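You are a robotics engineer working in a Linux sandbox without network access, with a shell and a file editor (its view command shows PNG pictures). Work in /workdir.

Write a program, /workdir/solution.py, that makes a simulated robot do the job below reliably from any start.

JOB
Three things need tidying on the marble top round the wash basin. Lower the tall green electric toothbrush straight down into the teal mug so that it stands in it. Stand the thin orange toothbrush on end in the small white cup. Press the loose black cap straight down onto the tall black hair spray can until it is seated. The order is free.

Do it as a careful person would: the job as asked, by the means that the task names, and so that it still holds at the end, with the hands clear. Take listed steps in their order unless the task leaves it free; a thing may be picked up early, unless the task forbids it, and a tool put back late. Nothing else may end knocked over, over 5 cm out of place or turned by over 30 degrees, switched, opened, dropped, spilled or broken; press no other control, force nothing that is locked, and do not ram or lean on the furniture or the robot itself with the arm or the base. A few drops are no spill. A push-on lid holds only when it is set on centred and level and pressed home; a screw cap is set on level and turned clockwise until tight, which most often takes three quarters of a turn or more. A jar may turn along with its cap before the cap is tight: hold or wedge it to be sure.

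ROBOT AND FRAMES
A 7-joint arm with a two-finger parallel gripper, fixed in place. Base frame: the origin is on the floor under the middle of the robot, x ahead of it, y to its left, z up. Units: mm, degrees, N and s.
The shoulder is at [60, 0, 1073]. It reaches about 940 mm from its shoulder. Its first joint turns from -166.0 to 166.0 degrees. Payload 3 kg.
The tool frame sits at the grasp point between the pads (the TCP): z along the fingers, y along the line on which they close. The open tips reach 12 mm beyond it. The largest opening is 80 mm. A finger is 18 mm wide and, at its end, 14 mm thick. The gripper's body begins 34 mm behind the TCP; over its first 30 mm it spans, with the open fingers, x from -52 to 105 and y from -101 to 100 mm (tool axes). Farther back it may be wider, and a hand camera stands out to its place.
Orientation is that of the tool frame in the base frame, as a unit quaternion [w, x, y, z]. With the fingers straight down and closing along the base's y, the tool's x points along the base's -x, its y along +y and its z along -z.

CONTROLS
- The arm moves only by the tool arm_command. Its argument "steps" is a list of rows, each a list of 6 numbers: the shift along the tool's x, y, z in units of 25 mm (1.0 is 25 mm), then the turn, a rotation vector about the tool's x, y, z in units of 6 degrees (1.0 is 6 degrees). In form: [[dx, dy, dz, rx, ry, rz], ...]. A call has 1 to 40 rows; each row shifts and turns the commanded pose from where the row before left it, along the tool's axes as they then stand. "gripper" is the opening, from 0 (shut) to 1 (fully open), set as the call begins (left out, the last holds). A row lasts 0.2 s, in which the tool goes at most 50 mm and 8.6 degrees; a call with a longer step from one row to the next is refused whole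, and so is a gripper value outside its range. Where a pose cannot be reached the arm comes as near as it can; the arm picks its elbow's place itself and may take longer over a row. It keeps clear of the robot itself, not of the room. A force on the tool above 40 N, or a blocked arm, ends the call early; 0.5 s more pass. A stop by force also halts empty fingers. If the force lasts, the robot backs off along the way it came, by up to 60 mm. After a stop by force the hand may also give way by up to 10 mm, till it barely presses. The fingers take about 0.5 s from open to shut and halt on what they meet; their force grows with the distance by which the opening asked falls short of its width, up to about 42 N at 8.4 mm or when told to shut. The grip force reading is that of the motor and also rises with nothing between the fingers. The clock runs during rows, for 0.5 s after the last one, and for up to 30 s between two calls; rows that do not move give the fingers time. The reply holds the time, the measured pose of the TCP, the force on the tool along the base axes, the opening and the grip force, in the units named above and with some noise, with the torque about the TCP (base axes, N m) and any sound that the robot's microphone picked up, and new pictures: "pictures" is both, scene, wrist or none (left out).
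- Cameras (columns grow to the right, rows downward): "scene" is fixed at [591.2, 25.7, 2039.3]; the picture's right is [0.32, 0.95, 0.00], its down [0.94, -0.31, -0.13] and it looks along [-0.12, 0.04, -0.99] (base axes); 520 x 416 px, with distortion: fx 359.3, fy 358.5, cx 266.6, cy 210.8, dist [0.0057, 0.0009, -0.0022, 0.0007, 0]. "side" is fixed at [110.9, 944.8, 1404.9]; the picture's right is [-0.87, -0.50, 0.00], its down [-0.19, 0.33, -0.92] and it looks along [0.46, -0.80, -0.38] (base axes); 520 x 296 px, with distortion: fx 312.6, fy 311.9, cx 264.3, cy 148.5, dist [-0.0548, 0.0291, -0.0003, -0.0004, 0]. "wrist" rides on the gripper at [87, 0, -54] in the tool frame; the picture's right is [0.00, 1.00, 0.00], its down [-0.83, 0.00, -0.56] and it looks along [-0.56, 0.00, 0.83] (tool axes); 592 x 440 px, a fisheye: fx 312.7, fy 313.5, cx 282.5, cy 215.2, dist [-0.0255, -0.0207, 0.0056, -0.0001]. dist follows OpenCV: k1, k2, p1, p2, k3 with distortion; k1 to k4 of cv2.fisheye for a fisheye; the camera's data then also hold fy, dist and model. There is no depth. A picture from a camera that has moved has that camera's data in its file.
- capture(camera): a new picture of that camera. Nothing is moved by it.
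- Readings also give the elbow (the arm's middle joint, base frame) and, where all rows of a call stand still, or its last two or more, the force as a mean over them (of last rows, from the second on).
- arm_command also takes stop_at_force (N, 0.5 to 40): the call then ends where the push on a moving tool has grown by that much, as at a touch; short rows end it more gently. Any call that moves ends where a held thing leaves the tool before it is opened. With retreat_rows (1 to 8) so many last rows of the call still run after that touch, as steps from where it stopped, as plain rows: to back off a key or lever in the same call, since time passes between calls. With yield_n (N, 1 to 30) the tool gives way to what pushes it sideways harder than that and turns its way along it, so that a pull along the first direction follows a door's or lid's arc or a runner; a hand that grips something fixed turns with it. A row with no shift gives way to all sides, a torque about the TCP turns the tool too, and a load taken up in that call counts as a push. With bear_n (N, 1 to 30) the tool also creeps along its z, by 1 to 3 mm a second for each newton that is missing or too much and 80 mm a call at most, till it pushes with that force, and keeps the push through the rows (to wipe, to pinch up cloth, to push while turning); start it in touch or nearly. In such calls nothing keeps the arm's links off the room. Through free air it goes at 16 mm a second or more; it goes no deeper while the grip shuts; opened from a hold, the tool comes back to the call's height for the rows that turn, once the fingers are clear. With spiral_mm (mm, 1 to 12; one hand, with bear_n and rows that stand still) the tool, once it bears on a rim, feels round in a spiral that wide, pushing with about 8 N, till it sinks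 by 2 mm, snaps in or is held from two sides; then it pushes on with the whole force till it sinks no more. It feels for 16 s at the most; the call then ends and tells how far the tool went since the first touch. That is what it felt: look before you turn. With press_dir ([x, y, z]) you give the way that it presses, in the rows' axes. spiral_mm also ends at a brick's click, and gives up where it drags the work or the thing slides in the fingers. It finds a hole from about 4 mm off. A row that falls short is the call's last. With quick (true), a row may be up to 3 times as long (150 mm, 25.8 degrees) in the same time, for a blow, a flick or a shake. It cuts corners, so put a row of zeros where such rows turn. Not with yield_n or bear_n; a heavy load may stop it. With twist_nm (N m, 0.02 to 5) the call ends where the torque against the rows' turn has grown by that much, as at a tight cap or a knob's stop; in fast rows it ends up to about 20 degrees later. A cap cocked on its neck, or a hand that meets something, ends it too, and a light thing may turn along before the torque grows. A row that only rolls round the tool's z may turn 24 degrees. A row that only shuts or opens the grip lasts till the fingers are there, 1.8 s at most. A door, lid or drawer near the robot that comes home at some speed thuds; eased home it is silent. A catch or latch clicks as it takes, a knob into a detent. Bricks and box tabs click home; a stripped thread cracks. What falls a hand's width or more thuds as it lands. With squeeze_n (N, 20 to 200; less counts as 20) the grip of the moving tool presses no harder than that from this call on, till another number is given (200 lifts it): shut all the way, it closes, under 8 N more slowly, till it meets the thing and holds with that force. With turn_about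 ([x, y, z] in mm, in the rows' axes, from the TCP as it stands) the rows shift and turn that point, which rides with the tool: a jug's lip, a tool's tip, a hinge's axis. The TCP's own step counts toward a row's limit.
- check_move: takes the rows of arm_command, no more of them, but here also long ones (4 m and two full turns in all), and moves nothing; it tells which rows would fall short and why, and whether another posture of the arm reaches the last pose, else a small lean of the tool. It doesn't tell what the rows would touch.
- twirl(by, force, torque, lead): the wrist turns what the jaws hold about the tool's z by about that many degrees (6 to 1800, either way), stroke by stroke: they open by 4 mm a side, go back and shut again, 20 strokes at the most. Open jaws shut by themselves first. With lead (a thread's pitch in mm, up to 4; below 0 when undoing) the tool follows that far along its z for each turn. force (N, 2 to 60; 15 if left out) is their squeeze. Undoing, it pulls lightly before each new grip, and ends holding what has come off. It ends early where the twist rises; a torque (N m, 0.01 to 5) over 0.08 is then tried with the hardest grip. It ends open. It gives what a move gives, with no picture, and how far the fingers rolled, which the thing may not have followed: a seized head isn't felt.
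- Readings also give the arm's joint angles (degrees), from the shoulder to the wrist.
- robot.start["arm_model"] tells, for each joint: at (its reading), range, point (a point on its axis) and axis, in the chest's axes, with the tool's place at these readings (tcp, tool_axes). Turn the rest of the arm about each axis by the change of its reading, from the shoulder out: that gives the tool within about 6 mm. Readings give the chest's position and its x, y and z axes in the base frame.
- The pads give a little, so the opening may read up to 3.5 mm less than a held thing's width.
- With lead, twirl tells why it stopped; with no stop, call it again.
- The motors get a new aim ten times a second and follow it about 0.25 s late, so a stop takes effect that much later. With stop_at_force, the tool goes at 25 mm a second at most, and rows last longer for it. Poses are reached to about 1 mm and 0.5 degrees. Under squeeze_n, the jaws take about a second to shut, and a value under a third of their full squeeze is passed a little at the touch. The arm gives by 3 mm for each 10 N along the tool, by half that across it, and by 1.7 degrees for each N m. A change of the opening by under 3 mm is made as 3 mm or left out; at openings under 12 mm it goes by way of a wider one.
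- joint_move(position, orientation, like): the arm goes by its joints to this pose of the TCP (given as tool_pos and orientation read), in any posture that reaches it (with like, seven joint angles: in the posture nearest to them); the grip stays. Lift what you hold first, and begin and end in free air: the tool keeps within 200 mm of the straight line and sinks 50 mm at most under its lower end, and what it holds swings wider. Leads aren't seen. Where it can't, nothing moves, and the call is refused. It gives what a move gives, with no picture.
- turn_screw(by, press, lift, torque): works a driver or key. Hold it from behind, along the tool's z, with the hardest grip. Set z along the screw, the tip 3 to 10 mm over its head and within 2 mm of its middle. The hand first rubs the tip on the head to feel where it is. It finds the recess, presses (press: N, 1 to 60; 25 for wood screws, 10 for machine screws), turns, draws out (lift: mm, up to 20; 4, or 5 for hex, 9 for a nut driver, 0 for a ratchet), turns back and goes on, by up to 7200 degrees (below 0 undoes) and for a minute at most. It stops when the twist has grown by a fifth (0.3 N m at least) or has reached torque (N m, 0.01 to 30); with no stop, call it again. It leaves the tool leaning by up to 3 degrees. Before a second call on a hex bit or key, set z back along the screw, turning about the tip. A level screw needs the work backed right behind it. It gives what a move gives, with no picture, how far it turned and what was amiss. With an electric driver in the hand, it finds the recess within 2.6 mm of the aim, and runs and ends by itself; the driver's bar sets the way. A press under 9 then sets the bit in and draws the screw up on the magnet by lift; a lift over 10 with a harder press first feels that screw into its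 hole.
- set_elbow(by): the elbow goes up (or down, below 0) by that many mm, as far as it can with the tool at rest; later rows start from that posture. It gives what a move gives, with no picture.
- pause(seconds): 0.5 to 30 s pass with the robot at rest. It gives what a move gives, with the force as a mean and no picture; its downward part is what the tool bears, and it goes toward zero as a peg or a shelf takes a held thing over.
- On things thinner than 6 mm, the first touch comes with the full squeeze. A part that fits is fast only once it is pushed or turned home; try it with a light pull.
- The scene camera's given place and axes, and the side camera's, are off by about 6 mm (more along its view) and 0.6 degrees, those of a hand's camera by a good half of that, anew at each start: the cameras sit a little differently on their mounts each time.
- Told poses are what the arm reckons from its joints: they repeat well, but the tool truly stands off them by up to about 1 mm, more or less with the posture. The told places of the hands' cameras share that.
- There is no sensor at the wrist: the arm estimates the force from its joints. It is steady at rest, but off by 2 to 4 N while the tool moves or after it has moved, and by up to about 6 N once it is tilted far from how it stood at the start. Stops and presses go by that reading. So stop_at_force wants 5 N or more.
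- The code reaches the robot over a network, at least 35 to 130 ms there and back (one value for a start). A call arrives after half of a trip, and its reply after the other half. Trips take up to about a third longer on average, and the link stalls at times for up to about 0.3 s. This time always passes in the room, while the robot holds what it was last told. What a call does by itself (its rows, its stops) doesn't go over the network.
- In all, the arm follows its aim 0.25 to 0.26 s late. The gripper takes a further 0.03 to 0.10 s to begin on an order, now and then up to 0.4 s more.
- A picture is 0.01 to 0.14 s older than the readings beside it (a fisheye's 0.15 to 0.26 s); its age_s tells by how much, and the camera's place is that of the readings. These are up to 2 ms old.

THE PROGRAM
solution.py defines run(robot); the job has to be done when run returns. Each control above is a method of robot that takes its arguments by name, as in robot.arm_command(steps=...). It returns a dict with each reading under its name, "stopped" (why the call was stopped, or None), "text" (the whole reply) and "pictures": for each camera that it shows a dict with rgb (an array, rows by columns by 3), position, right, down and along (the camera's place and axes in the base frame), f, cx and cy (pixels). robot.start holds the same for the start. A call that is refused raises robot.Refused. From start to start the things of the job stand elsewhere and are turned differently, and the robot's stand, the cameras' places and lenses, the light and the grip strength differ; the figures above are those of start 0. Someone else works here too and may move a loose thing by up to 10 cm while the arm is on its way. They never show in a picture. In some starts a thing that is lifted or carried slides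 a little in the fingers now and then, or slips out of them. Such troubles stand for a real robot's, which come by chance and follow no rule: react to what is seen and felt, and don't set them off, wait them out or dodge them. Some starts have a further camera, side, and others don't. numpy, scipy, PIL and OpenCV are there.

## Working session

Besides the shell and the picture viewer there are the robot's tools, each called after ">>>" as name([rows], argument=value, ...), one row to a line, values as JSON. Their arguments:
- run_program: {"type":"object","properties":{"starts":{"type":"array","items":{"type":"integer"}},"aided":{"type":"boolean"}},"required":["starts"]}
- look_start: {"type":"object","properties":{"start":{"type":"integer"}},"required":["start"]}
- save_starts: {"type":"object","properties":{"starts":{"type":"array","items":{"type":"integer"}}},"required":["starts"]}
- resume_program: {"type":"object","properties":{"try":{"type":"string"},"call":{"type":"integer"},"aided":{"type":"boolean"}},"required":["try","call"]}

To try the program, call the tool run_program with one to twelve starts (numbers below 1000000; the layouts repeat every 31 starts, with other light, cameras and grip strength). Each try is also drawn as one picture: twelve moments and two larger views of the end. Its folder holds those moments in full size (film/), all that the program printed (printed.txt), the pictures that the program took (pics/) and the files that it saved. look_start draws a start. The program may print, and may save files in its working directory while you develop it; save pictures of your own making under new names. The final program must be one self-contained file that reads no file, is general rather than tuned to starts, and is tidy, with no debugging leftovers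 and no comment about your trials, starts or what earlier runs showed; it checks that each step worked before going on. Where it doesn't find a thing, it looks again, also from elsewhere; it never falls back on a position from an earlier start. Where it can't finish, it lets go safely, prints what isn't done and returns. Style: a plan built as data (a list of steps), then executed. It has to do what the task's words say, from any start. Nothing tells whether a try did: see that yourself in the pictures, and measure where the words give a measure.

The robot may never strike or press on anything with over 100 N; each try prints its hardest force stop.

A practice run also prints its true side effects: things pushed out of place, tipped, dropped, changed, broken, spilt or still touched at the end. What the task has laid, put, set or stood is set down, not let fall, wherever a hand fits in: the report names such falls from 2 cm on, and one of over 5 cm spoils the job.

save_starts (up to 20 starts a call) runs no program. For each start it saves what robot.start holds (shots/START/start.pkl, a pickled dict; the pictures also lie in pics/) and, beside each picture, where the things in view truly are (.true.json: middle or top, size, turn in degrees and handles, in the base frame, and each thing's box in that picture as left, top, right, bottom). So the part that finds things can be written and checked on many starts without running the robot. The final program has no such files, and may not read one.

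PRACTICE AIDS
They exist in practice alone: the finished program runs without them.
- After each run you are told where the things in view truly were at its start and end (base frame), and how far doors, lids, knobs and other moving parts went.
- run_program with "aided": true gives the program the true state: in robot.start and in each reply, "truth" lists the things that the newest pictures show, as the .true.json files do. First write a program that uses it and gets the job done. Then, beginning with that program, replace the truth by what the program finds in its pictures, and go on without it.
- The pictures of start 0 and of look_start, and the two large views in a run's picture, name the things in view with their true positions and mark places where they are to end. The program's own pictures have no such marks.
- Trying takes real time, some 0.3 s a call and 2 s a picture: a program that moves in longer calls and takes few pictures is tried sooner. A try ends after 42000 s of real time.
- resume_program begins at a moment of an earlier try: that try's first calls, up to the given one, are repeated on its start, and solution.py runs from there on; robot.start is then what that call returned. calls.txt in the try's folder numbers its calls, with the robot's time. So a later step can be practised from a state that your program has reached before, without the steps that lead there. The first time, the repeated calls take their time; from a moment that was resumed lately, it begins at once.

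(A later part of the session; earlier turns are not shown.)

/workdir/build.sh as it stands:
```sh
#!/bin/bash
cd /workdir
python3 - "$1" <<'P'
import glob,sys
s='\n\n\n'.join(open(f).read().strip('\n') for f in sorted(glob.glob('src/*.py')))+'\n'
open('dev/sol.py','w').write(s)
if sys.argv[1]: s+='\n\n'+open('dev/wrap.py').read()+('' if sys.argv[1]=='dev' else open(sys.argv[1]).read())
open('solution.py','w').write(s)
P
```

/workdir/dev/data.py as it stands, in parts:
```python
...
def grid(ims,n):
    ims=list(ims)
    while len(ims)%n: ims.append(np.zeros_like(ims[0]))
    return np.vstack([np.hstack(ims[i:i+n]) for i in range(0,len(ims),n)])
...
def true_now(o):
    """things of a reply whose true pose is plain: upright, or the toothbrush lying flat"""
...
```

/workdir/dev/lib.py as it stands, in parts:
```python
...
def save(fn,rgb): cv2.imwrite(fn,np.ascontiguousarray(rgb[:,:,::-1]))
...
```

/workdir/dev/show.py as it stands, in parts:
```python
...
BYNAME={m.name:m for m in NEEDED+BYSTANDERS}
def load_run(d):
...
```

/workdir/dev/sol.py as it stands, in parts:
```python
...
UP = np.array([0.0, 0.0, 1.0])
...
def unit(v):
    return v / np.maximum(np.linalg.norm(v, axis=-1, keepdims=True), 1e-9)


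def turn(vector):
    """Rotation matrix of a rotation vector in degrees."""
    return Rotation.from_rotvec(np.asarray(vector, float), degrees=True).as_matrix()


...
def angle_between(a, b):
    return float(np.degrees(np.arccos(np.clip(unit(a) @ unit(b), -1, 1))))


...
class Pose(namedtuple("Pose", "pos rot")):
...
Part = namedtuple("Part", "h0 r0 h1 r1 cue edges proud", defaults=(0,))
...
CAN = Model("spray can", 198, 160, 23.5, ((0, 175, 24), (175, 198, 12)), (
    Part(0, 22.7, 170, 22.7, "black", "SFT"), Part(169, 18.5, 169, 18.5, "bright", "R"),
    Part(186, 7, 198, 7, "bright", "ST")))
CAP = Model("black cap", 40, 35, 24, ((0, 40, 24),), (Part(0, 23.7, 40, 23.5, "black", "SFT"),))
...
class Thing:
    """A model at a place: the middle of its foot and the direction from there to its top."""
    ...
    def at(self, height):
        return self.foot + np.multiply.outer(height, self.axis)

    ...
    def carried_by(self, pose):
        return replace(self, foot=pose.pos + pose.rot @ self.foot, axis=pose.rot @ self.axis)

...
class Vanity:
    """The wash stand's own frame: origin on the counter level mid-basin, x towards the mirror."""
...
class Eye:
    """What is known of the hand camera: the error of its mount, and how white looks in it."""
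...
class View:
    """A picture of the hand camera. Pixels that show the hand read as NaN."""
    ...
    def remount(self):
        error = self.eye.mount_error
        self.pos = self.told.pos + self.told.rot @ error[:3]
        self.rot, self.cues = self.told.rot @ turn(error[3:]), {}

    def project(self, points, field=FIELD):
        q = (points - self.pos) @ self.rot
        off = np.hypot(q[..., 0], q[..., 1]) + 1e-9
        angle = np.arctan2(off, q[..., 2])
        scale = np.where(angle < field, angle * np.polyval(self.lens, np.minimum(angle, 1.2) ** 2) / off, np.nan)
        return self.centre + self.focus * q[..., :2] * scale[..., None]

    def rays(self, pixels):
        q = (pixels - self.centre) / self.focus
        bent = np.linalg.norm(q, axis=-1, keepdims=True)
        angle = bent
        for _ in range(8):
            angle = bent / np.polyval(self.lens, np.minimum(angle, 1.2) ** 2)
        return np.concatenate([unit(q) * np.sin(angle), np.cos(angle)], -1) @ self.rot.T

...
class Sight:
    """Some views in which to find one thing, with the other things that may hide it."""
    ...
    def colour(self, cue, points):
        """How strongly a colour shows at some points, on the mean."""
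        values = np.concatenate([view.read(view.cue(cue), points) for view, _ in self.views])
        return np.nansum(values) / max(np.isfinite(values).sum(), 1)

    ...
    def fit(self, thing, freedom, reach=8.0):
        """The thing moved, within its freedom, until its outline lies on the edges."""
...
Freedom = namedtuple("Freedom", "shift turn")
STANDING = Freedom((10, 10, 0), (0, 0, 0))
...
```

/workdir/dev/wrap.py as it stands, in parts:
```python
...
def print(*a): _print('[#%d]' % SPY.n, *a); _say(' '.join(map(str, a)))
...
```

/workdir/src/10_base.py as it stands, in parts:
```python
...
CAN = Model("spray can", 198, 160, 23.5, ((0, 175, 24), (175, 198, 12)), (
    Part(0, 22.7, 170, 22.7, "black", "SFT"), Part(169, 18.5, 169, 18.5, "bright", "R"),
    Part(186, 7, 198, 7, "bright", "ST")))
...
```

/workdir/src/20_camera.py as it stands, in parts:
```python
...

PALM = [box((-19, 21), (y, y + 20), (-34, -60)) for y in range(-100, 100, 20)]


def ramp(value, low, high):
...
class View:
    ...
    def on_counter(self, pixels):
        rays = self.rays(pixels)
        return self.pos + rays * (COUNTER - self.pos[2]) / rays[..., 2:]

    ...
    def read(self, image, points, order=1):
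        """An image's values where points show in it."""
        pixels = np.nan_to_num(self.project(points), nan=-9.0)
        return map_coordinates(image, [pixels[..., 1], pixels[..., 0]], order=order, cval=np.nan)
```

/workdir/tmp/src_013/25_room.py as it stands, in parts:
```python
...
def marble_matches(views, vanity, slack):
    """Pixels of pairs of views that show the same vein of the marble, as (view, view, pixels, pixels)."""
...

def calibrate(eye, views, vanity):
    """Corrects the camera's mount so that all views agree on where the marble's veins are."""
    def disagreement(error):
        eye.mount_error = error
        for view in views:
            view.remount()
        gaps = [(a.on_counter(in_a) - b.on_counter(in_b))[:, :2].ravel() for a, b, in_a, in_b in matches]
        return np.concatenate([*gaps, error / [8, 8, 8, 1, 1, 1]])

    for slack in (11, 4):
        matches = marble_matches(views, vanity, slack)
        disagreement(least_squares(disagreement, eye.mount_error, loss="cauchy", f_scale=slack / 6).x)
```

>>> resume_program(try="014_start11", call=147, aided=true)

```text
start 11: the program ran to its end; ended at 372 s after 66 calls; force stops 0; side effects: hair spray/cap is still touched; picture: runs/016_start11/film.png
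truly, at the start (base frame, mm): electric toothbrush middle [448.0, 639.0, 989.0], turned 105.0 degrees; tooth mug top [680.0, 636.0, 884.0], turned 180.0 degrees; toothbrush middle [658.0, 497.0, 889.0], turned 163.0 degrees; rinsing cup top [580.0, 641.0, 884.0], turned -180.0 degrees; hair spray can middle [750.0, -94.0, 979.0], turned -135.0 degrees
truly, at the end (base frame, mm): electric toothbrush middle [679.0, 638.0, 993.0], turned 63.0 degrees; toothbrush middle [573.0, 640.0, 974.0], turned -170.0 degrees; rinsing cup top [580.0, 641.0, 884.0], turned 180.0 degrees; hair spray can middle [746.0, -94.0, 979.0], turned -131.0 degrees; hair spray can cap middle [749.0, -88.0, 1078.0], turned -112.0 degrees; shampoo flip cap middle [728.0, -161.0, 1038.0], turned to -0.0 degrees (shut 0.0, open 130.0); mini rose water bottle cap middle [765.0, -27.0, 957.0], turned -110.0 degrees; soap dispenser pump middle [739.0, 54.0, 1057.0], slid to -0.0 (shut 0.0, open 14.0); shampoo bottle middle [728.0, -161.0, 955.0], turned -160.0 degrees; shower gel flip cap middle [624.0, -189.0, 1068.0], turned to -0.0 degrees (shut 0.0, open 130.0); mini rose water bottle middle [765.0, -27.0, 920.0], turned -110.0 degrees; soap dispenser middle [748.0, 49.0, 956.0], turned -120.0 degrees; shower gel bottle middle [624.0, -189.0, 970.0], turned -168.0 degrees; basin tap lever middle [666.0, 195.0, 957.0], turned to -0.0 degrees (shut 0.0, open 28.0); shower wall-side door middle [560.0, -386.0, 1017.0], turned to 31.0 degrees (shut 0.0, open 36.0)
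truly, parts that move: shampoo flip cap turns from 0 (shut) to 130 (open) degrees: -0 at the start, -0 to -0 on the way, -0 at the end; soap dispenser pump slides from 0 (shut) to 14 (open) mm: -0 at the start, -0 to -0 on the way, -0 at the end; shower gel flip cap turns from 0 (shut) to 130 (open) degrees: -0 at the start, -0 to -0 on the way, -0 at the end; basin tap lever turns from 0 (shut) to 28 (open) degrees: -0 at the start, -0 to -0 on the way, -0 at the end; shower wall-side door turns from 0 (shut) to 36 (open) degrees: 31 at the start, 31 to 31 on the way, 31 at the end
[#2] 2 0 [ 2.   0.  -6.3] [0.2 0.5 1.9] 
[#3]     tcp [754.3, -93.9, 1074.6] F [3.3, 0.6, 1.6] w 44.5 can [750.0, -94.0, 979.0] 0 cap [754.0, -93.0, 1070.0] 0
[#6] 1 0 [ 0.7  0.4 -6.3] [-0.2  0.9  4.4] 
[#9] 0 0 [ 0.1 -0.2 -4.6] [0.1 0.2 4.1] 
[#12] -1 0 [-1.6  0.5 -5.2] [-1.1 -0.1  5.3] 
[#15] -2 0 [-2.2  0.2 -5.1] [ 0.1 -0.1  5.2] 
[#18] -3 0 [-3.6 -0.3 -5.2] [-1.   1.1  5.1] 
[#19]     tcp [748.7, -94.2, 1075.7] F [2.8, 0.2, 4.1] w 44.3 can [748.0, -94.0, 979.0] 0 cap [749.0, -94.0, 1071.0] 0
[#22] -4 0 [-4.4  0.  -5.4] [-0.3  0.9  5.4] 
[#25] -5 0 [-4.8 -0.2 -5. ] [-0.5 -0.3  5. ] 
[#28] -6 0 [-6.7  0.1 -4.7] [-1.7 -0.4  5.9] 
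[#31] -7 0 [-7.7 -0.2 -4.8] [ 0.3 -0.7  4.5] 
[#34] -8 0 [-8.3 -0.3 -4.8] [-0.4  1.4  4.2] 
[#35]     tcp [743.9, -94.2, 1076.1] F [3.8, -0.1, 2.9] w 44.3 can [746.0, -94.0, 979.0] 0 cap [745.0, -94.0, 1071.0] 3
[#38] -3 -5 [-3.7 -4.2 -5.6] [-0.4  0.4  2.9] 
[#39]     tcp [748.6, -98.1, 1075.3] F [2.9, 0.8, 1.9] w 44.3 can [746.0, -94.0, 979.0] 0 cap [749.0, -98.0, 1071.0] 3
[#42] -3 -4 [-3.5 -4.  -5.6] [-0.4  1.2  3.2] 
[#45] -3 -3 [-4.  -2.5 -5.9] [ 0.3 -0.4  2.2] 
[#48] -3 -2 [-4.2 -2.3 -5.7] [-0.4  1.9  4. ] 
[#51] -3 0 [-4.  -0.2 -5.7] [-0.4  0.3  3.1] 
[#52]     tcp [748.3, -94.0, 1075.2] F [2.6, 1.1, 1.7] w 44.3 can [746.0, -94.0, 979.0] 0 cap [749.0, -94.0, 1070.0] 2
[#55] -3 2 [-4.4  1.7 -5.9] [0.3 1.3 2.8] 
[#58] -3 3 [-4.3  3.2 -5.9] [ 1.1 -0.8  2.8] 
[#61] -3 4 [-3.6  4.3 -6. ] [1.4 0.  2.9] 
[#64] -3 5 [-4.1  5.1 -5.7] [-0.5 -0.9  1.9] 
[#65]     tcp [748.2, -88.8, 1075.2] F [2.6, -1.0, 0.8] w 44.3 can [746.0, -94.0, 979.0] 0 cap [749.0, -88.0, 1070.0] 2
cpu 0 s
```

```bash
cd /workdir && export OMP_NUM_THREADS=1 OPENBLAS_NUM_THREADS=1
./build.sh dev; cat > tmp/c2.py <<'E'
"""cache the views round the cap job of all runs"""
import sys,glob,pickle; sys.path.insert(0,'/workdir/dev')
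from show import *
out={}
for r in [d.split('/')[-1] for p in sys.argv[1:] for d in sorted(glob.glob(f'/workdir/runs/{p}*'))]:
    log,V,van=load_run(r);A=list(V.values())
    H=[v for v in A if v.hold and v.hold.model is CAP]
    if len(H)<4: continue
    T={}
    for v in A[:6]: T.update(true_now(v.reply))
    Tc=true_now(H[-1].reply)
    last=[v for v in H if v.tool.pos[2]>1095][-3:]
    if len(last)<3: continue
    pre=[v for v in A if v.n<H[0].n][-3:]
    def pack(v):
        t={x['name']:x for x in v.reply['truth']}
        return dict(n=v.n,pic=v.reply['pictures']['wrist'],tool=tuple(v.tool),w=v.reply['grip_width'],things={m.name:(t.foot,t.axis) for m,t in v.things.items()},hold=v.hold and (v.hold.foot,v.hold.axis),
                    can=t.get('hair spray can',{}).get('centre'),cap=t.get('hair spray can cap',{}).get('centre'))
    out[r]=dict(eye=(A[0].eye.mount_error,A[0].eye.white),van=(*van.origin[:2],van.yaw),survey=[pack(v) for v in A[:5]],pre=[pack(v) for v in pre],held=[pack(v) for v in H[:2]],near=[pack(v) for v in H[2:]])
pickle.dump(out,open('/workdir/tmp/capruns.pkl','wb'));print(list(out))
E
python3 tmp/c2.py 012 013 014; cat > tmp/c3.py <<'E'
import sys,glob,pickle; sys.path.insert(0,'/workdir/dev')
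from show import *
D=pickle.load(open('/workdir/tmp/capruns.pkl','rb'))
def mk(p,eye):
    v=View(eye,p['pic'],Pose(*p['tool']),p['w']);v.p=p;v.rgb=p['pic']['rgb']
    v.things={BYNAME[k]:Thing(BYNAME[k],*x) for k,x in p['things'].items()}
    v.hold=p['hold'] and Thing(CAP,*p['hold']);v.load=v.hold and v.hold.carried_by(v.tool);return v
def runs():
    for r,d in D.items():
        eye=Eye();eye.mount_error,eye.white=d['eye']
        yield r,{k:[mk(p,eye) for p in d[k]] for k in('survey','pre','held','near')},Vanity(*d['van'])
def axes(v):
    f=unit((v.tool.pos-v.pos)*[1,1,0]);return f,np.cross(UP,f)
if __name__=='__main__':
  rows=[]
  for r,G,van in runs():
    N=[v for v in G['near'] if v.tool.pos[2]>1100][-3:];true=np.array([*N[0].p['can'][:2],880.]);f,s=axes(N[-1])
    def e(t,true=true,f=f,s=s): d=t.foot-true;return [d@f,d@s]
    row=e(G['pre'][0].things[CAN])
    for parts in (CAN.parts,CAN.parts[:1],CAN.parts[1:2],CAN.parts[2:]):
        M=CAN._replace(parts=parts);row+=e(Sight(N,M,[t for m,t in N[0].things.items() if m is not CAN]).fit(Thing(M,true,UP),STANDING,4))
    v=N[-1];d=v.load.at(20.)-v.p['cap'];row+=[d@f,d@s]
    rows.append(row);print('%-12s'%r,' | '.join('%5.1f %5.1f'%tuple(row[i:i+2]) for i in range(0,len(row),2)))
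  print('survey | all | body | collar | nozzle | held cap');print(np.mean(rows,0));print(np.std(rows,0))
E
python3 tmp/c3.py
```

```text
['012_start0', '012_start1', '012_start3', '013_start10', '013_start11', '013_start4', '013_start5', '013_start6', '013_start7', '013_start9', '014_start11', '014_start12', '014_start13', '014_start14', '014_start15', '014_start16', '014_start17', '014_start8']
012_start0     1.5  -1.3 |   1.6   0.5 |  -0.0   0.1 |   2.2   0.6 |  -9.3   0.4 |   0.6   0.4
012_start1     2.6   0.3 |   4.0   1.4 |   2.0   1.1 |   4.4   1.7 |  -3.1   1.4 |   1.6  -0.5
012_start3    -0.6  -0.1 |   0.7   0.3 |  -1.5   0.4 |   1.1   0.3 |  -1.7   0.5 |  -0.2   0.1
013_start10    0.7   0.1 |   2.5   0.6 |   0.1   0.6 |   3.0   0.5 |  -3.9   0.7 |   1.4   0.3
013_start11    2.5  -1.3 |   3.3   0.9 |   2.1   0.8 |   4.2   0.9 |   2.4   1.0 |   2.0   0.0
013_start4     1.0   0.4 |   1.5   0.2 |  -0.7   0.4 |   2.0   0.2 |   0.9   0.1 |  -0.4  -0.1
013_start5    -0.9   1.0 |   0.5   1.7 |  -1.6   1.9 |   0.8   1.6 |   6.1   1.7 |  -1.3   0.3
013_start6     0.4  -0.8 |   1.8   0.5 |   0.9   0.5 |   2.4   0.4 |   0.6   0.5 |  -1.3   0.0
013_start7     2.1   0.2 |   3.1   1.0 |   0.7   1.2 |   3.7   1.0 |   1.6   1.0 |   1.9   0.6
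013_start9     0.7   0.5 |   2.5   1.1 |   1.3   1.2 |   2.8   1.0 |   1.5   1.0 |   0.5  -0.8
014_start11    2.7  -1.2 |   3.9   0.8 |   2.2   0.7 |   4.5   0.8 |   3.1   0.8 |   1.1   0.1
014_start12    0.9  -1.7 |   2.5  -1.3 |   0.4  -1.2 |   2.8  -1.4 |  -2.2  -1.3 |   1.6  -0.2
014_start13    0.1  -0.9 |   2.1   0.3 |  -0.4   0.2 |   2.5   0.3 |  -0.7   0.3 |   2.0  -0.3
014_start14    2.1   1.8 |   5.0   1.5 |   3.1   1.6 |   5.4   1.5 |  -6.8   1.5 |   3.7   0.2
014_start15   -0.1  -0.4 |   2.6   2.0 |   1.1   1.9 |   3.5   1.8 |   1.6   1.9 |  -0.6   0.5
014_start16    3.3  -1.6 |   4.3   0.4 |   2.7   0.2 |   4.3   0.5 |   5.6   0.5 |   2.9  -0.3
014_start17    1.4  -0.8 |   2.6  -0.6 |   0.1  -0.5 |   3.1  -0.6 |   1.0  -0.8 |   1.4   0.2
014_start8     1.2   1.9 |   1.0   1.4 |   1.0   1.8 |   0.8   1.2 |   1.1   1.7 |   0.2  -0.4
survey | all | body | collar | nozzle | held cap
[ 1.2  -0.21  2.53  0.71  0.75  0.71  2.98  0.68 -0.12  0.71  0.96  0.01]
[1.17 1.06 1.22 0.79 1.31 0.81 1.27 0.77 3.81 0.81 1.34 0.36]
```

```bash
cd /workdir && export OMP_NUM_THREADS=1 OPENBLAS_NUM_THREADS=1 && cat > tmp/c4.py <<'E'
import sys; sys.path.insert(0,'/workdir/tmp')
from c3 import *
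rows=[]
for r,G,van in runs():
    N=[v for v in G['near'] if v.tool.pos[2]>1100][-3:];true=np.array([*N[0].p['can'][:2],880.]);f,s=axes(N[-1])
    M=CAN._replace(parts=(CAN.parts[0],Part(170,18.5,170,18.5,'bright','R'),CAN.parts[2]))
    t=Sight(N,M,[t for m,t in N[0].things.items() if m is not CAN]).fit(Thing(M,true,UP),STANDING,4);d=t.foot-true
    v=N[-1];h=v.load.at(20.)-v.p['cap'];row=[d@f-h@f,d@s-h@s]
    for v in G['held']+N:
        ld=v.load;v.load=None;f,s=axes(v)
        t=Sight([v],CAP,[]).fit(ld,Freedom((4,4,0),(0,0,0)),3);d=t.foot-ld.foot;row+=[d@f,d@s];v.load=ld
    rows.append(row);print('%-12s'%r,' | '.join('%5.1f %5.1f'%tuple(row[i:i+2]) for i in range(0,len(row),2)))
R=np.array(rows);print(R.mean(0));print(R.std(0));print('resid lat',[(np.mean(R[:,1]-R[:,k]).round(2),np.std(R[:,1]-R[:,k]).round(2)) for k in range(3,12,2)]);print('resid fwd',[(np.mean(R[:,0]-R[:,k]).round(2),np.std(R[:,0]-R[:,k]).round(2)) for k in range(2,12,2)])
E
python3 tmp/c4.py
```

```text
012_start0     0.3  -0.0 |   3.3   1.4 |   2.2   2.3 |   3.0   1.8 |   3.1  -1.0 |   3.1  -0.7
012_start1     1.5   1.9 |   2.4  -0.4 |   2.5   0.5 |   2.5   2.1 |   3.7   1.9 |   3.6   1.9
012_start3    -0.0   0.3 |   2.7   1.8 |   2.0   1.8 |   1.7  -1.4 |   1.8   1.0 |   2.7   0.4
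013_start10    0.1   0.4 |   4.0   1.7 |   3.4   0.0 |   2.1  -1.0 |   2.7  -0.6 |   2.8  -0.6
013_start11    0.8   0.9 |  -3.9  -1.4 |   3.4   0.7 |   2.7  -0.8 |   3.9   0.4 |   3.4   1.5
013_start4     1.0   0.3 |   6.2   1.6 |   1.6   2.0 |   2.0  -1.5 |   3.0  -1.3 |   2.9  -1.3
013_start5     0.9   1.4 |   1.1  -0.5 |   1.4  -1.4 |   0.5  -0.8 |   0.7  -0.3 |   1.3  -0.6
013_start6     2.4   0.4 |  -3.2  -1.2 |   3.6  -0.3 |   1.6  -1.5 |   4.6  -0.8 |   4.5  -0.7
013_start7     0.2   0.5 |   2.9   2.5 |   1.5  -0.1 |   1.2   2.3 |   1.7   2.1 |   1.4  -0.6
013_start9     1.3   1.8 |   3.4  -0.9 |   2.0   0.5 |   2.7  -0.1 |   2.3   0.0 |   2.6   0.2
014_start11    2.2   0.6 |   2.4   0.9 |   3.7  -0.7 |   3.7  -1.0 |   3.8   1.6
014_start12   -0.1  -1.1 |   1.7   0.2 |   1.6   0.2 |   2.2  -0.2 |   1.0  -0.6
014_start13   -0.7   0.6 |   2.3   1.2 |   2.2   1.8 |   1.7   1.8 |   0.9   1.4
014_start14    0.4   1.3 |   2.6   0.2 |   2.7   0.9 |   2.3   0.4 |   1.7   1.8
014_start15    2.8   1.4 |   3.5  -0.7 |   2.9  -0.5 |   5.1   0.0 |   3.7   1.6
014_start16    0.5   0.7 |   2.2   1.2 |   1.2  -1.0 |  -0.3  -1.9 |   1.1   1.3
014_start17    0.1  -0.8 |   1.1   1.6 |   1.7  -0.7 |   2.0   0.6 |   1.2  -0.3
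014_start8     0.7   2.0 |   3.4   1.7 |   3.4   1.7 |   1.6   2.4 |  -2.5   0.8 |  -1.6   0.2Traceback (most recent call last):
  File "/workdir/tmp/c4.py", line 13, in <module>
    R=np.array(rows);print(R.mean(0));print(R.std(0));print('resid lat',[(np.mean(R[:,1]-R[:,k]).round(2),np.std(R[:,1]-R[:,k]).round(2)) for k in range(3,12,2)]);print('resid fwd',[(np.mean(R[:,0]-R[:,k]).round(2),np.std(R[:,0]-R[:,k]).round(2)) for k in range(2,12,2)])
ValueError: setting an array element with a sequence. The requested array has an inhomogeneous shape after 1 dimensions. The detected shape was (18,) + inhomogeneous part.
```

```bash
cd /workdir && export OMP_NUM_THREADS=1 OPENBLAS_NUM_THREADS=1 && cat > tmp/c5.py <<'E'
import sys; sys.path.insert(0,'/workdir/tmp')
from c3 import *
ims=[]
for r,G,van in list(runs())[::3]:
    S=G['survey'];print(r,[v.p['w'] for v in S])
    im=np.max([v.rgb for v in S],0);v=S[0]
    for side in(1,-1):
        c=v.project(v.tool.pos+v.tool.rot@[0,side*47,0]).round().astype(int)
        ims.append(cv2.resize(im[c[1]-50:c[1]+60,c[0]-55:c[0]+55],None,fx=3,fy=3,interpolation=cv2.INTER_CUBIC))
save('/workdir/tmp/a.png',grid([ims[i^1] for i in range(len(ims))],4))
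E
python3 tmp/c5.py
```

```text
012_start0 [80.0, 80.0, 80.0, 80.0, 80.0]
013_start10 [80.0, 80.0, 80.0, 80.0, 80.0]
013_start5 [80.0, 80.0, 80.0, 80.0, 80.0]
013_start9 [80.1, 80.1, 80.1, 80.1, 80.1]
014_start13 [80.1, 80.1, 80.1, 80.1, 80.1]
014_start16 [80.0, 80.0, 80.0, 80.0, 80.0]
```

View /workdir/tmp/a.png

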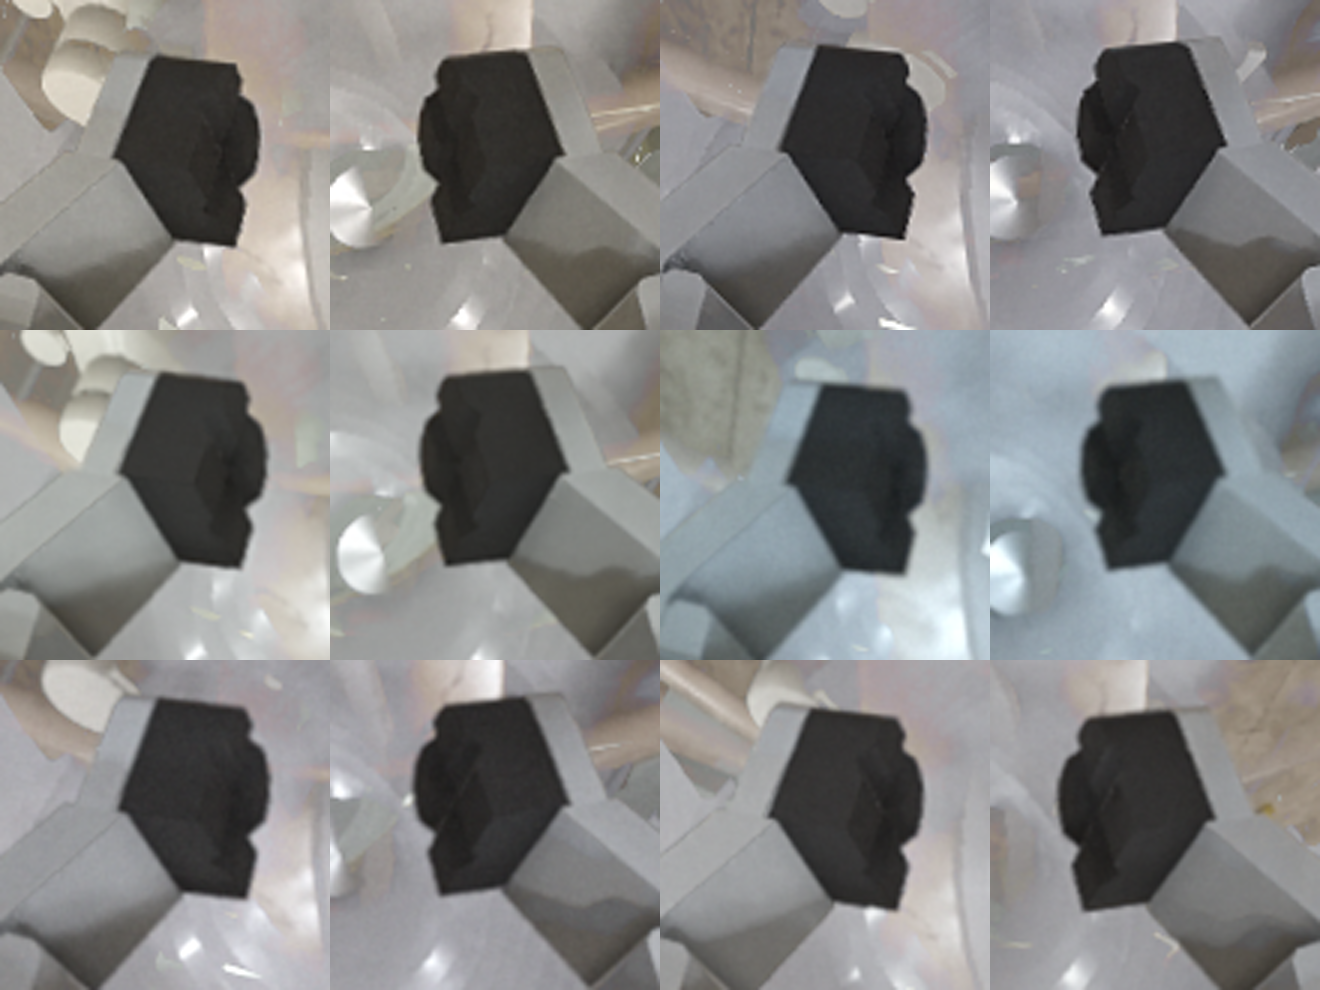

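```bash
cd /workdir && export OMP_NUM_THREADS=1 OPENBLAS_NUM_THREADS=1 && cat > tmp/c6.py <<'E'
import sys; sys.path.insert(0,'/workdir/tmp')
from c3 import *
PAD=np.array([[3,44.,1],[3,-44.,1]])
def pad_pixels(views):
    view=views[0]
    light=np.max([np.exp(v.colour.mean(2)) for v in views],0)
    out=[]
    for u,v in view.project(view.tool.pos+PAD@view.tool.rot.T).round().astype(int):
        dark=np.median(light[v-8:v+9,u-8:u+9]);bright=np.median(light[v-50:v+50,u-50:u+50])
        _,labels,stats,mid=cv2.connectedComponentsWithStats((light<dark+.35*(bright-dark)).astype(np.uint8),connectivity=4)
        out.append([*mid[labels[v,u]],stats[labels[v,u],4]])
    return np.array(out)
def back(v,px):
    r=v.rays(px)@v.tool.rot;c=(v.pos-v.tool.pos)@v.tool.rot
    p=c+r*((3-c[0])/r[:,0])[:,None];return [p[:,1].mean(),(p[0,1]-p[1,1])/2,p[:,2].mean(),p[0,2]-p[1,2]]
if __name__=='__main__':
  rows=[]
  for r,G,van in runs():
    S=G['survey'];px=pad_pixels(S);v=S[1];a=back(v,px[:,:2]);e=v.eye.mount_error.copy();v.eye.mount_error=np.zeros(6);v.remount();b=back(v,px[:,:2])
    rows.append(a+b);print('%-12s'%r,px[:,2],np.array(a),np.array(b),e)
  print(np.mean(rows,0),np.std(rows,0))
E
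python3 tmp/c6.py
```

```text
012_start0   [2227. 2190.] [ 0.77 43.52 -0.43  0.14] [-0.99 42.97 -1.35 -0.09] [ 1.93 -0.92 -0.47  0.07 -0.13 -0.08]
012_start1   [2002. 1956.] [ 2.07 42.72 -0.46 -0.  ] [ 1.21 40.75 -1.39 -0.12] [ 0.67 -2.45 -3.62 -0.04  0.05 -0.09]
012_start3   [2034. 2006.] [ 0.61 43.76  0.21  0.01] [ 0.17 42.82  3.38 -0.15] [ 0.63  0.57 -4.56 -0.23 -0.12 -0.04]
013_start10  [2261. 2254.] [ 1.49 43.33  0.36  0.1 ] [ 1.24 43.38 -1.91  0.39] [ 0.23 -1.29  2.02 -0.04  0.09  0.14]
013_start11  [2300. 2204.] [ 1.87 42.81 -0.83 -0.04] [-3.24 44.    2.34 -0.26] [ 4.34  2.81 -0.15  0.03  0.24 -0.22]
013_start4   [2271. 2246.] [ 0.26 43.72  0.73 -0.11] [ 1.27 43.72  0.31  0.53] [-1.3  -1.24  0.77 -0.62  0.3   0.25]
013_start5   [2304. 2260.] [ 1.69 43.43  0.44 -0.3 ] [-0.22 44.92  2.91 -0.25] [ 2.48  2.77  1.08  0.09 -0.26  0.14]
013_start6   [2302. 2207.] [ 0.67 43.69  0.75 -0.1 ] [-3.47 44.71  0.81 -0.35] [ 4.24  0.31  2.36 -0.38 -0.14 -0.08]
013_start7   [2103. 2061.] [ 0.46 42.65 -0.37 -0.06] [ 0.27 41.41  0.22  0.17] [ 0.75 -0.77 -3.27  0.   -0.2   0.22]
013_start9   [2121. 2097.] [ 1.54 43.03 -0.59 -0.07] [ 4.21 44.29  4.9   0.7 ] [-2.5   4.02 -1.76 -0.04  0.15  0.38]
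014_start11  [2287. 2221.] [ 1.65 42.58 -1.57 -0.01] [-3.38 43.91  2.13 -0.22] [ 4.25  3.36 -0.32  0.12  0.24 -0.22]
014_start12  [2366. 2384.] [-0.87 43.47  0.51 -0.13] [ 1.61 44.82 -0.67  0.32] [-2.45  0.17  3.91 -0.22  0.14  0.21]
014_start13  [2381. 2377.] [ 1.13 43.48  0.96 -0.07] [ 2.83 44.83 -3.19 -0.08] [-1.74 -1.33  6.27 -0.16  0.05 -0.03]
014_start14  [2388. 2375.] [ 0.79 42.03 -1.19  0.1 ] [-0.76 43.43 -3.98  0.51] [ 1.46 -0.43  5.22 -0.08  0.15  0.18]
014_start15  [2245. 2215.] [ 1.19 43.17  0.13 -0.05] [-2.95 43.19 -2.69 -0.55] [ 3.87 -1.42  2.3   0.11 -0.02 -0.3 ]
014_start16  [2460. 2436.] [ 1.27 42.43 -0.83  0.04] [-0.45 44.36 -3.35 -0.67] [ 0.58  0.3   5.93  0.01  0.32 -0.57]
014_start17  [2222. 2209.] [ 0.12 43.23 -0.14  0.11] [-0.14 42.79 -1.64  1.14] [ 0.72 -1.36  0.35 -0.07  0.08  0.6 ]
014_start8   [2208. 2151.] [ 0.27 42.84 -0.24 -0.1 ] [-4.95 42.22 -2.13 -0.15] [ 5.04 -1.7   0.22 -0.03  0.09 -0.07]
[ 0.94 43.1  -0.14 -0.03 -0.43 43.47 -0.29  0.05] [0.72 0.48 0.69 0.1  2.34 1.15 2.5  0.45]
```

```bash
cd /workdir && export OMP_NUM_THREADS=1 OPENBLAS_NUM_THREADS=1 && python3 - <<'E'
p='src/25_room.py';s=open(p).read()
a=s.index('def calibrate')
s=s[:a]+'''def pad_pixels(views):
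    """Where the middles of the two black finger pads show in views taken with the hand wide open, or None."""
    light, middles = np.exp(np.max([view.colour.mean(2) for view in views], 0)), []
    for u, v in views[0].project(views[0].tool.pos + PADS @ views[0].tool.rot.T).round().astype(int):
        dark, bright = (np.median(light[v - r:v + r, u - r:u + r]) for r in (6, 50))
        black = (light < dark + 0.35 * (bright - dark)).astype(np.uint8)
        _, labels, stats, centres = cv2.connectedComponentsWithStats(black, connectivity=4)
        if not 1600 < stats[labels[v, u], cv2.CC_STAT_AREA] < 2900:
            return None
        middles.append(centres[labels[v, u]])
    return np.array(middles)


def calibrate(eye, views, vanity):
    """Corrects the camera's mount so that all views agree on the marble's veins and show the pads where they are."""
    def disagreement(error):
        eye.mount_error = error
        for view in views:
            view.remount()
        gaps = [(a.on_counter(in_a) - b.on_counter(in_b))[:, :2].ravel() for a, b, in_a, in_b in matches]
        if pads is not None:
            gaps += 400 * [0.3 * (views[0].project(views[0].tool.pos + PADS @ views[0].tool.rot.T) - pads).ravel()]
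        return np.concatenate([*gaps, error / [8, 8, 8, 1, 1, 1]])

    pads = pad_pixels(views)
    for slack in (11, 4):
        matches = marble_matches(views, vanity, slack)
        disagreement(least_squares(disagreement, eye.mount_error, loss="cauchy", f_scale=slack / 6).x)
'''
open(p,'w').write(s)
p='src/20_camera.py';s=open(p).read()
s=s.replace('''for y in range(-100, 100, 20)]
''','''for y in range(-100, 100, 20)]
PADS = np.array([[3.0, 43.6, 0.4], [3.0, -43.6, 0.4]])
''')
open(p,'w').write(s)
p='src/10_base.py';s=open(p).read()
s=s.replace('Part(169, 18.5, 169, 18.5, "bright", "R")','Part(170, 18.5, 170, 18.5, "bright", "R")')
open(p,'w').write(s)
E
./build.sh dev; cat > tmp/c7.py <<'E'
import sys; sys.path.insert(0,'/workdir/tmp')
from c3 import *
from multiprocessing import Pool
R=list(runs())
def one(i):
    r,G,van=R[i];S=G['survey'];eye=S[0].eye;eye.mount_error=np.zeros(6)
    for v in S: v.remount()
    calibrate(eye,S,van)
    for v in sum(G.values(),[]): v.remount()
    pe=(S[0].project(S[0].tool.pos+PADS@S[0].tool.rot.T)-pad_pixels(S)).ravel()
    row=[]
    N=[v for v in G['near'] if v.tool.pos[2]>1100][-3:]
    for M,W,key in((CAN,N,'can'),(CAP,G['pre'],'cap')):
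        true=np.array([*W[0].p[key][:2],880.]);f,s=axes(W[-1]);oth=[t for m,t in W[0].things.items() if m is not M]
        t=Sight(S,M,oth).fit(Thing(M,true+[2,-2,0],UP),STANDING);d=t.foot-true;row+=[d@f,d@s];vs=S
        for v in W: vs=vs[-3:]+[v];t=Sight(vs,M,oth).fit(t,STANDING,4)
        d=t.foot-true;row+=[d@f,d@s]
    return r,row,pe,eye.mount_error
with Pool(2) as p:
    rows=[]
    for r,row,pe,e in p.imap(one,range(len(R))):
        rows.append(row);print('%-12s'%r,' | '.join('%5.1f %5.1f'%tuple(row[i:i+2]) for i in range(0,len(row),2)),pe,e)
print('can survey|near|cap survey|near');print(np.mean(rows,0));print(np.std(rows,0))
E
python3 tmp/c7.py
```

```text
012_start0     0.9  -1.1 |   0.2  -0.5 |  -0.1  -1.1 |   0.2  -0.6 [-0.03 -0.16 -0.37 -0.03] [ 0.74 -1.94  0.06 -0.06  0.02 -0.07]
012_start1     3.3  -0.1 |   2.4  -0.2 |   0.4   1.6 |   0.2   0.2 [ 0.05 -0.43 -0.89  0.24] [-1.75 -4.16 -4.63 -0.28  0.34 -0.08]
012_start3    -0.8  -0.2 |  -0.6  -0.2 |  -1.2  -0.6 |  -0.4  -0.5 [-0.54 -0.26 -0.16  0.19] [-0.24  0.21 -4.19 -0.27 -0.03 -0.03]
013_start10    0.9   0.1 |   0.8  -0.5 |   0.4  -0.2 |   0.8  -0.6 [-0.47  0.09 -0.52  0.07] [-1.33 -1.42  1.48 -0.05  0.25  0.16]
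013_start11    2.6  -1.3 |   1.1  -0.5 |   1.0   0.6 |   0.5   0.1 [ 0.14 -0.51 -1.28  0.01] [ 2.5   1.06 -0.58 -0.2   0.45 -0.2 ]
013_start4     0.8   0.3 |   0.4  -0.1 |  -0.2  -0.0 |  -0.3   0.0 [-0.78 -0.2  -0.23  0.35] [-1.83 -1.27  0.74 -0.62  0.35  0.26]
013_start5    -0.4   1.0 |  -0.6   0.5 |  -1.0   1.2 |  -0.9   0.4 [-0.5  -0.53 -0.45  0.54] [ 0.66  2.55  0.58  0.05 -0.06  0.15]
013_start6     0.1  -0.6 |   0.9  -0.1 |  -0.1  -0.8 |   0.4  -0.9 [-0.45 -0.17 -0.28  0.28] [ 3.63  0.32  2.27 -0.38 -0.08 -0.08]
013_start7     1.8   0.2 |   1.9   0.9 |   1.1   0.5 |   1.9   1.3 [ 0.94  0.15 -0.65 -0.07] [ 0.8  -0.95 -3.55 -0.02 -0.2   0.21]
013_start9     1.1   0.5 |   0.5  -0.1 |  -0.2   0.6 |   0.3  -0.9 [-0.38 -0.36 -0.33  0.13] [-4.43  2.74 -2.07 -0.2   0.36  0.47]
014_start11    2.8  -1.4 |   0.5  -0.6 |   1.0   0.7 |   0.2   0.0 [ 0.2  -0.39 -1.34 -0.03] [ 2.48  0.91 -0.71 -0.21  0.45 -0.19]
014_start12    0.3  -1.8 |   1.6  -0.8 |  -0.1  -2.0 |   2.7  -0.8 [ 1.04 -0.14  0.21  0.07] [-1.78  0.22  3.84 -0.21  0.07  0.21]
014_start13    0.5  -1.0 |   1.2  -0.7 |  -0.5  -0.8 |   3.2  -0.6 [-0.3  -0.06 -0.49  0.23] [-3.14 -1.16  5.63 -0.15  0.2  -0.01]
014_start14    2.0   1.6 |   2.0   1.1 |   1.9   1.5 |   2.7   1.0 [ 1.52  0.07 -2.42 -0.43] [ 0.89 -2.61  4.98 -0.38  0.23  0.17]
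014_start15    0.3  -0.4 |   1.5   0.5 |  -0.0  -0.4 |  -1.4  -0.5 [-0.31 -0.25 -0.29  0.18] [ 2.03 -1.94  1.46  0.03  0.2  -0.28]
014_start16    2.8  -1.4 |   2.0   0.3 |   1.7  -1.1 |   2.1   0.1 [ 1.37 -0.17 -0.46 -0.04] [ 0.43 -1.17  5.68 -0.19  0.35 -0.58]
014_start17    1.0  -0.9 |   1.7  -0.4 |   0.4  -1.2 |   1.8  -0.4 [ 0.53  0.12 -0.16 -0.04] [ 0.94 -1.26  0.19 -0.06  0.06  0.6 ]
014_start8     1.3   1.5 |   0.5   1.6 |  -0.7   1.7 |  -1.3   2.5 [ 0.9   0.01 -0.63 -0.14] [ 5.14 -2.39  0.09 -0.12  0.09 -0.06]
can survey|near|cap survey|near
[ 1.19 -0.28  1.    0.01  0.21  0.01  0.71 -0.01]
[1.13 0.98 0.84 0.66 0.86 1.07 1.35 0.86]
```

```bash
cd /workdir && export OMP_NUM_THREADS=1 OPENBLAS_NUM_THREADS=1 && cat > tmp/c8.py <<'E'
import sys; sys.path.insert(0,'/workdir/tmp')
from c3 import *
from multiprocessing import Pool
R=list(runs())
def remount(self):
    error = self.eye.mount_error
    self.pos = self.told.pos + self.told.rot @ error[:3]+(error[6]*UP if len(error)>6 else 0)
    self.rot, self.cues = self.told.rot @ turn(error[3:6]), {}
View.remount=remount
def calib(eye,views,vanity,lift):
    def dis(error):
        eye.mount_error = error
        for view in views: view.remount()
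        g=np.concatenate([(a.on_counter(in_a) - b.on_counter(in_b))[:, :2].ravel() for a, b, in_a, in_b in matches])
        sc=slack/6;g=np.sign(g)*sc*np.sqrt(np.log1p((g/sc)**2))
        v=views[0];pe=(v.project(v.tool.pos+error[6]*UP+PADS@v.tool.rot.T)-pads).ravel()
        return np.concatenate([g/np.sqrt(len(g))*10,pe*W, error / [8, 8, 8, 1, 1, 1,lift]])
    pads=pad_pixels(views)
    for slack in (11,4):
        matches = marble_matches(views, vanity, slack)
        d=dis(least_squares(dis,eye.mount_error).x)
    return d[-11:-7]/W,np.linalg.norm(d[:-11])/10
W=float(sys.argv[2])
def one(i):
    r,G,van=R[i];S=G['survey'];eye=S[0].eye;eye.mount_error=np.zeros(7)
    for v in S: v.remount()
    pe,rms=calib(eye,S,van,float(sys.argv[1]))
    for v in sum(G.values(),[]): v.remount()
    row=[]
    N=[v for v in G['near'] if v.tool.pos[2]>1100][-3:]
    for M,W,key in((CAN,N,'can'),(CAP,G['pre'],'cap')):
        true=np.array([*W[0].p[key][:2],880.]);f,s=axes(W[-1]);oth=[t for m,t in W[0].things.items() if m is not M]
        t=Sight(S,M,oth).fit(Thing(M,true+[2,-2,0],UP),STANDING);d=t.foot-true;row+=[d@f,d@s];vs=S
        for v in W: vs=vs[-3:]+[v];t=Sight(vs,M,oth).fit(t,STANDING,4)
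        d=t.foot-true;row+=[d@f,d@s]
    return r,row,pe,eye.mount_error,rms
with Pool(2) as p:
    rows=[]
    for r,row,pe,e,rms in p.imap(one,range(len(R))):
        rows.append(row+[row[2]-row[6],e[6],rms])
        if len(sys.argv)>3: print('%-12s'%r,' | '.join('%5.1f %5.1f'%tuple(row[i:i+2]) for i in range(0,len(row),2)),pe,e[6:],round(rms,2))
print('can survey|near|cap survey|near|rel lift rms');print(np.mean(rows,0));print(np.std(rows,0))
E
python3 tmp/c8.py 5 5 v; python3 tmp/c8.py 0.001 5
```

```text
012_start0     0.2  -1.0 |  -0.6  -0.6 |  -0.5  -0.9 |  -0.9  -0.6 [-0.02 -0.1  -0.02  0.08] [-0.76] 0.57
012_start1     1.7   1.1 |  -0.3  -0.3 |  -0.6   1.7 |  -3.1  -0.1 [-0.1  -0.3  -0.09  0.27] [-2.97] 0.63
012_start3    -1.3  -0.3 |  -1.2  -0.3 |  -1.4  -0.6 |  -1.0  -0.6 [-0.08 -0.2  -0.02  0.19] [-0.53] 0.58
013_start10   -0.7  -0.3 |  -1.0  -0.6 |  -0.4  -0.1 |  -1.3  -0.8 [-0.1  -0.05 -0.01  0.07] [-1.94] 0.52
013_start11    0.5  -0.5 |  -2.1  -0.7 |   0.2   0.1 |  -2.8  -0.1 [-0.06 -0.26 -0.07  0.22] [-2.48] 0.58
013_start4     1.1   0.4 |   0.8  -0.3 |  -0.1   0.0 |   0.2  -0.1 [-0.13 -0.29 -0.07  0.3 ] [0.35] 0.5
013_start5    -1.6   1.5 |  -1.8   0.4 |  -1.6   1.7 |  -2.5   0.2 [-0.11 -0.34 -0.08  0.34] [-1.58] 0.67
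013_start6    -0.5  -0.4 |   0.3  -0.2 |  -0.3  -0.9 |  -0.2  -1.1 [-0.08 -0.21 -0.04  0.22] [-0.59] 0.53
013_start7     0.9  -0.0 |   0.1   1.0 |   0.5   0.5 |  -0.0   1.3 [ 0.08  0.09  0.03 -0.12] [-1.42] 0.49
013_start9    -1.3   0.6 |  -2.0  -0.2 |  -1.1   0.3 |  -2.7  -1.0 [-0.07 -0.13 -0.03  0.12] [-2.69] 0.62
014_start11    0.7  -0.6 |  -2.8  -0.9 |   0.3   0.2 |   0.9  -0.1 [-0.02 -0.17 -0.06  0.13] [-2.39] 0.58
014_start12   -0.0  -1.8 |   1.0  -0.6 |  -0.3  -2.1 |   1.5  -0.6 [ 0.08 -0.01  0.02 -0.  ] [-0.43] 0.53
014_start13   -0.5  -0.8 |  -0.3  -0.9 |  -1.0  -0.5 |   0.3  -0.6 [-0.1  -0.13 -0.04  0.14] [-1.49] 0.62
014_start14    0.9   0.7 |  -1.8   1.0 |   1.0   1.0 |  -1.3   0.8 [ 0.1   0.08 -0.   -0.14] [-2.64] 0.57
014_start15   -2.0   0.5 |  -1.3   0.4 |  -0.9  -0.8 |   2.0  -0.8 [-0.07 -0.14 -0.05  0.13] [-2.21] 0.58
014_start16    1.7  -0.9 |  -0.1   0.4 |   1.2  -0.8 |  -1.6   0.2 [ 0.06  0.02  0.02 -0.05] [-1.5] 0.54
014_start17    0.5  -1.0 |   0.7  -0.3 |   0.1  -1.1 |   0.1  -0.4 [ 0.04  0.07  0.03 -0.08] [-0.69] 0.5
014_start8     1.5   0.9 |   0.4   1.9 |  -0.3   1.5 |  -1.6   2.6 [ 0.07  0.06  0.02 -0.11] [-1.2] 0.54
can survey|near|cap survey|near|rel lift rms
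[ 0.1  -0.11 -0.66 -0.04 -0.28 -0.04 -0.79 -0.08  0.13 -1.51  0.56]
[1.11 0.85 1.1  0.72 0.74 1.01 1.45 0.88 1.53 0.91 0.05]
can survey|near|cap survey|near|rel lift rms
[ 1.36 -0.22  0.83 -0.09  0.25 -0.01  0.57 -0.09  0.27 -0.    0.6 ]
[1.27 1.05 0.76 0.65 0.85 1.09 1.28 0.87 1.15 0.   0.05]
```

```bash
cd /workdir && export OMP_NUM_THREADS=1 OPENBLAS_NUM_THREADS=1 && python3 - <<'E'
p='src/25_room.py';s=open(p).read()
s=s.replace('''        gaps = [(a.on_counter(in_a) - b.on_counter(in_b))[:, :2].ravel() for a, b, in_a, in_b in matches]
        if pads is not None:
            gaps += 400 * [0.3 * (views[0].project(views[0].tool.pos + PADS @ views[0].tool.rot.T) - pads).ravel()]
        return np.concatenate([*gaps, error / [8, 8, 8, 1, 1, 1]])
''','''        gaps = np.concatenate([[0], *((a.on_counter(in_a) - b.on_counter(in_b))[:, :2].ravel()
                                      for a, b, in_a, in_b in matches)])
        veins = np.sign(gaps) * np.sqrt(np.log1p((6 * gaps / slack) ** 2) / len(gaps))
        marks = [] if pads is None else np.ravel(pad_guess(views[0]) - pads)
        return np.concatenate([2 * slack * veins, np.multiply(5, marks), error / [8, 8, 8, 1, 1, 1]])
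''')
s=s.replace('''least_squares(disagreement, eye.mount_error, loss="cauchy", f_scale=slack / 6).x''','least_squares(disagreement, eye.mount_error).x')
s=s.replace('''def pad_pixels(views):''','''def pad_guess(view):
    return view.project(view.tool.pos + PADS @ view.tool.rot.T)


def pad_pixels(views):''')
s=s.replace("views[0].project(views[0].tool.pos + PADS @ views[0].tool.rot.T).round()","pad_guess(views[0]).round()")
open(p,'w').write(s)
E
./build.sh dev; cat > tmp/c9.py <<'E'
import sys; sys.path.insert(0,'/workdir/tmp')
from c3 import *
for r,G,van in runs():
    S=G['survey'];eye=S[0].eye;eye.mount_error=np.zeros(6)
    for v in S: v.remount()
    calibrate(eye,S,van);D[r]['eye']=(eye.mount_error,eye.white)
pickle.dump(D,open('/workdir/tmp/capruns.pkl','wb'))
E
python3 tmp/c9.py; cat > tmp/c10.py <<'E'
import sys; sys.path.insert(0,'/workdir/tmp')
from c3 import *
rows=[]
for r,G,van in runs():
    W=G['pre'];true=np.array([*W[0].p['cap'][:2],880.]);f,s=axes(W[-1]);oth=[t for m,t in W[0].things.items() if m is not CAP];row=[]
    if angle_between(W[-1].tool.rot[:,2],-UP)>35: continue
    for ed in('S','T','F','ST','SFT'):
        M=CAP._replace(parts=(CAP.parts[0]._replace(edges=ed),))
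        row+=[(Sight([v],M,oth).fit(Thing(M,true,UP),STANDING,3).foot-true)@f for v in W]
    rows.append(row);print('%-12s'%r,' | '.join('%4.1f %4.1f %4.1f'%tuple(row[i:i+3]) for i in range(0,len(row),3)))
print('S|T|F|ST|all');print(np.mean(rows,0));print(np.std(rows,0))
E
python3 tmp/c10.py
```

```text
012_start0    1.2  0.4 -0.3 | -0.8 -0.1  1.9 |  0.7  0.5  0.8 | -0.5  0.0  0.1 |  0.1  0.3  0.9
012_start1    2.3  1.3  0.0 | -1.1 -0.5 -5.7 |  0.7 -2.4  3.2 | -0.4  0.5 -1.1 |  0.1  0.3 -0.2
012_start3    2.7  1.5  0.4 | -1.3 -1.8 -15.4 |  0.2  0.9  1.3 | -0.4 -0.4 -0.9 | -0.1  0.2  0.5
013_start10   1.6  0.9  0.2 |  0.8  3.0  4.8 |  4.3  0.4  4.5 |  1.0  2.1  1.6 |  1.3  1.1  2.4
013_start11   2.8  0.2 -0.7 | -0.4 -0.7  1.2 |  1.5  0.5  0.0 |  0.3 -0.2 -0.5 |  0.4 -0.0 -0.5
013_start4    1.4  0.9 -1.0 | -0.6 -0.7  3.0 |  1.2  1.9  6.4 | -0.3  0.2  0.2 |  0.4  0.1  0.3
013_start5    1.3  0.8  0.1 | -2.1 -4.3 -9.2 | -0.0 -0.1 -0.2 | -1.4 -0.9 -1.1 | -0.8 -0.5 -0.7
013_start6    3.2  1.4  0.1 |  0.7  2.5 -2.1 | -0.2 -1.6 -3.6 |  1.4  1.7  0.0 |  1.3  1.4 -0.1
013_start7    2.4  2.2  1.4 |  0.9  0.8 -8.8 |  2.8  2.7  3.7 |  1.2  1.4  0.4 |  1.8  1.4  2.9
013_start9    3.4  1.3  0.3 | -1.0 -0.3 -12.6 |  3.8  2.0 12.1 |  0.0  0.3 -0.9 |  0.5  0.6 -0.7
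014_start11   0.7 -1.3  0.3 | -2.0  0.2 -0.3 |  0.3  0.0  0.0 | -0.4 -1.2 -1.1 | -0.2 -1.2 -1.0
014_start12   2.9  2.1  0.3 |  1.8  3.1  3.4 | -1.8  2.0  1.9 |  2.3  2.9  3.5 |  2.0  2.9  2.1
014_start13   0.8  0.2  9.9 |  3.4 -2.2  0.4 |  1.8  3.1  3.9 |  1.8  1.3  9.6 |  2.0  3.6  4.1
014_start14   1.7  0.5 -0.7 | -0.5 -3.7 -4.4 |  1.2  5.1  4.9 |  1.0  0.9 -3.0 |  0.9  5.4  4.6
014_start15   0.9 -0.6  0.0 | -5.2 -1.5 -2.2 | -0.4  0.4 -0.9 | -0.6 -0.7 -2.2 | -0.8 -0.4 -1.1
014_start16   1.5  0.8  0.4 |  0.8 -1.4 -2.0 |  1.2  1.7  2.6 |  1.2  1.1 -1.4 |  1.0  1.8  2.7
014_start17   1.6  1.9 -0.9 |  1.1  1.9 -0.0 |  1.5  2.0  2.2 |  1.0  2.5 -1.3 |  1.3  2.3  1.6
S|T|F|ST|all
[ 1.9   0.86  0.58 -0.32 -0.34 -2.83  1.1   1.13  2.52  0.43  0.67  0.11  0.66  1.14  1.05]
[0.85 0.9  2.41 1.86 2.09 5.62 1.48 1.71 3.39 0.98 1.15 2.76 0.86 1.63 1.75]
```

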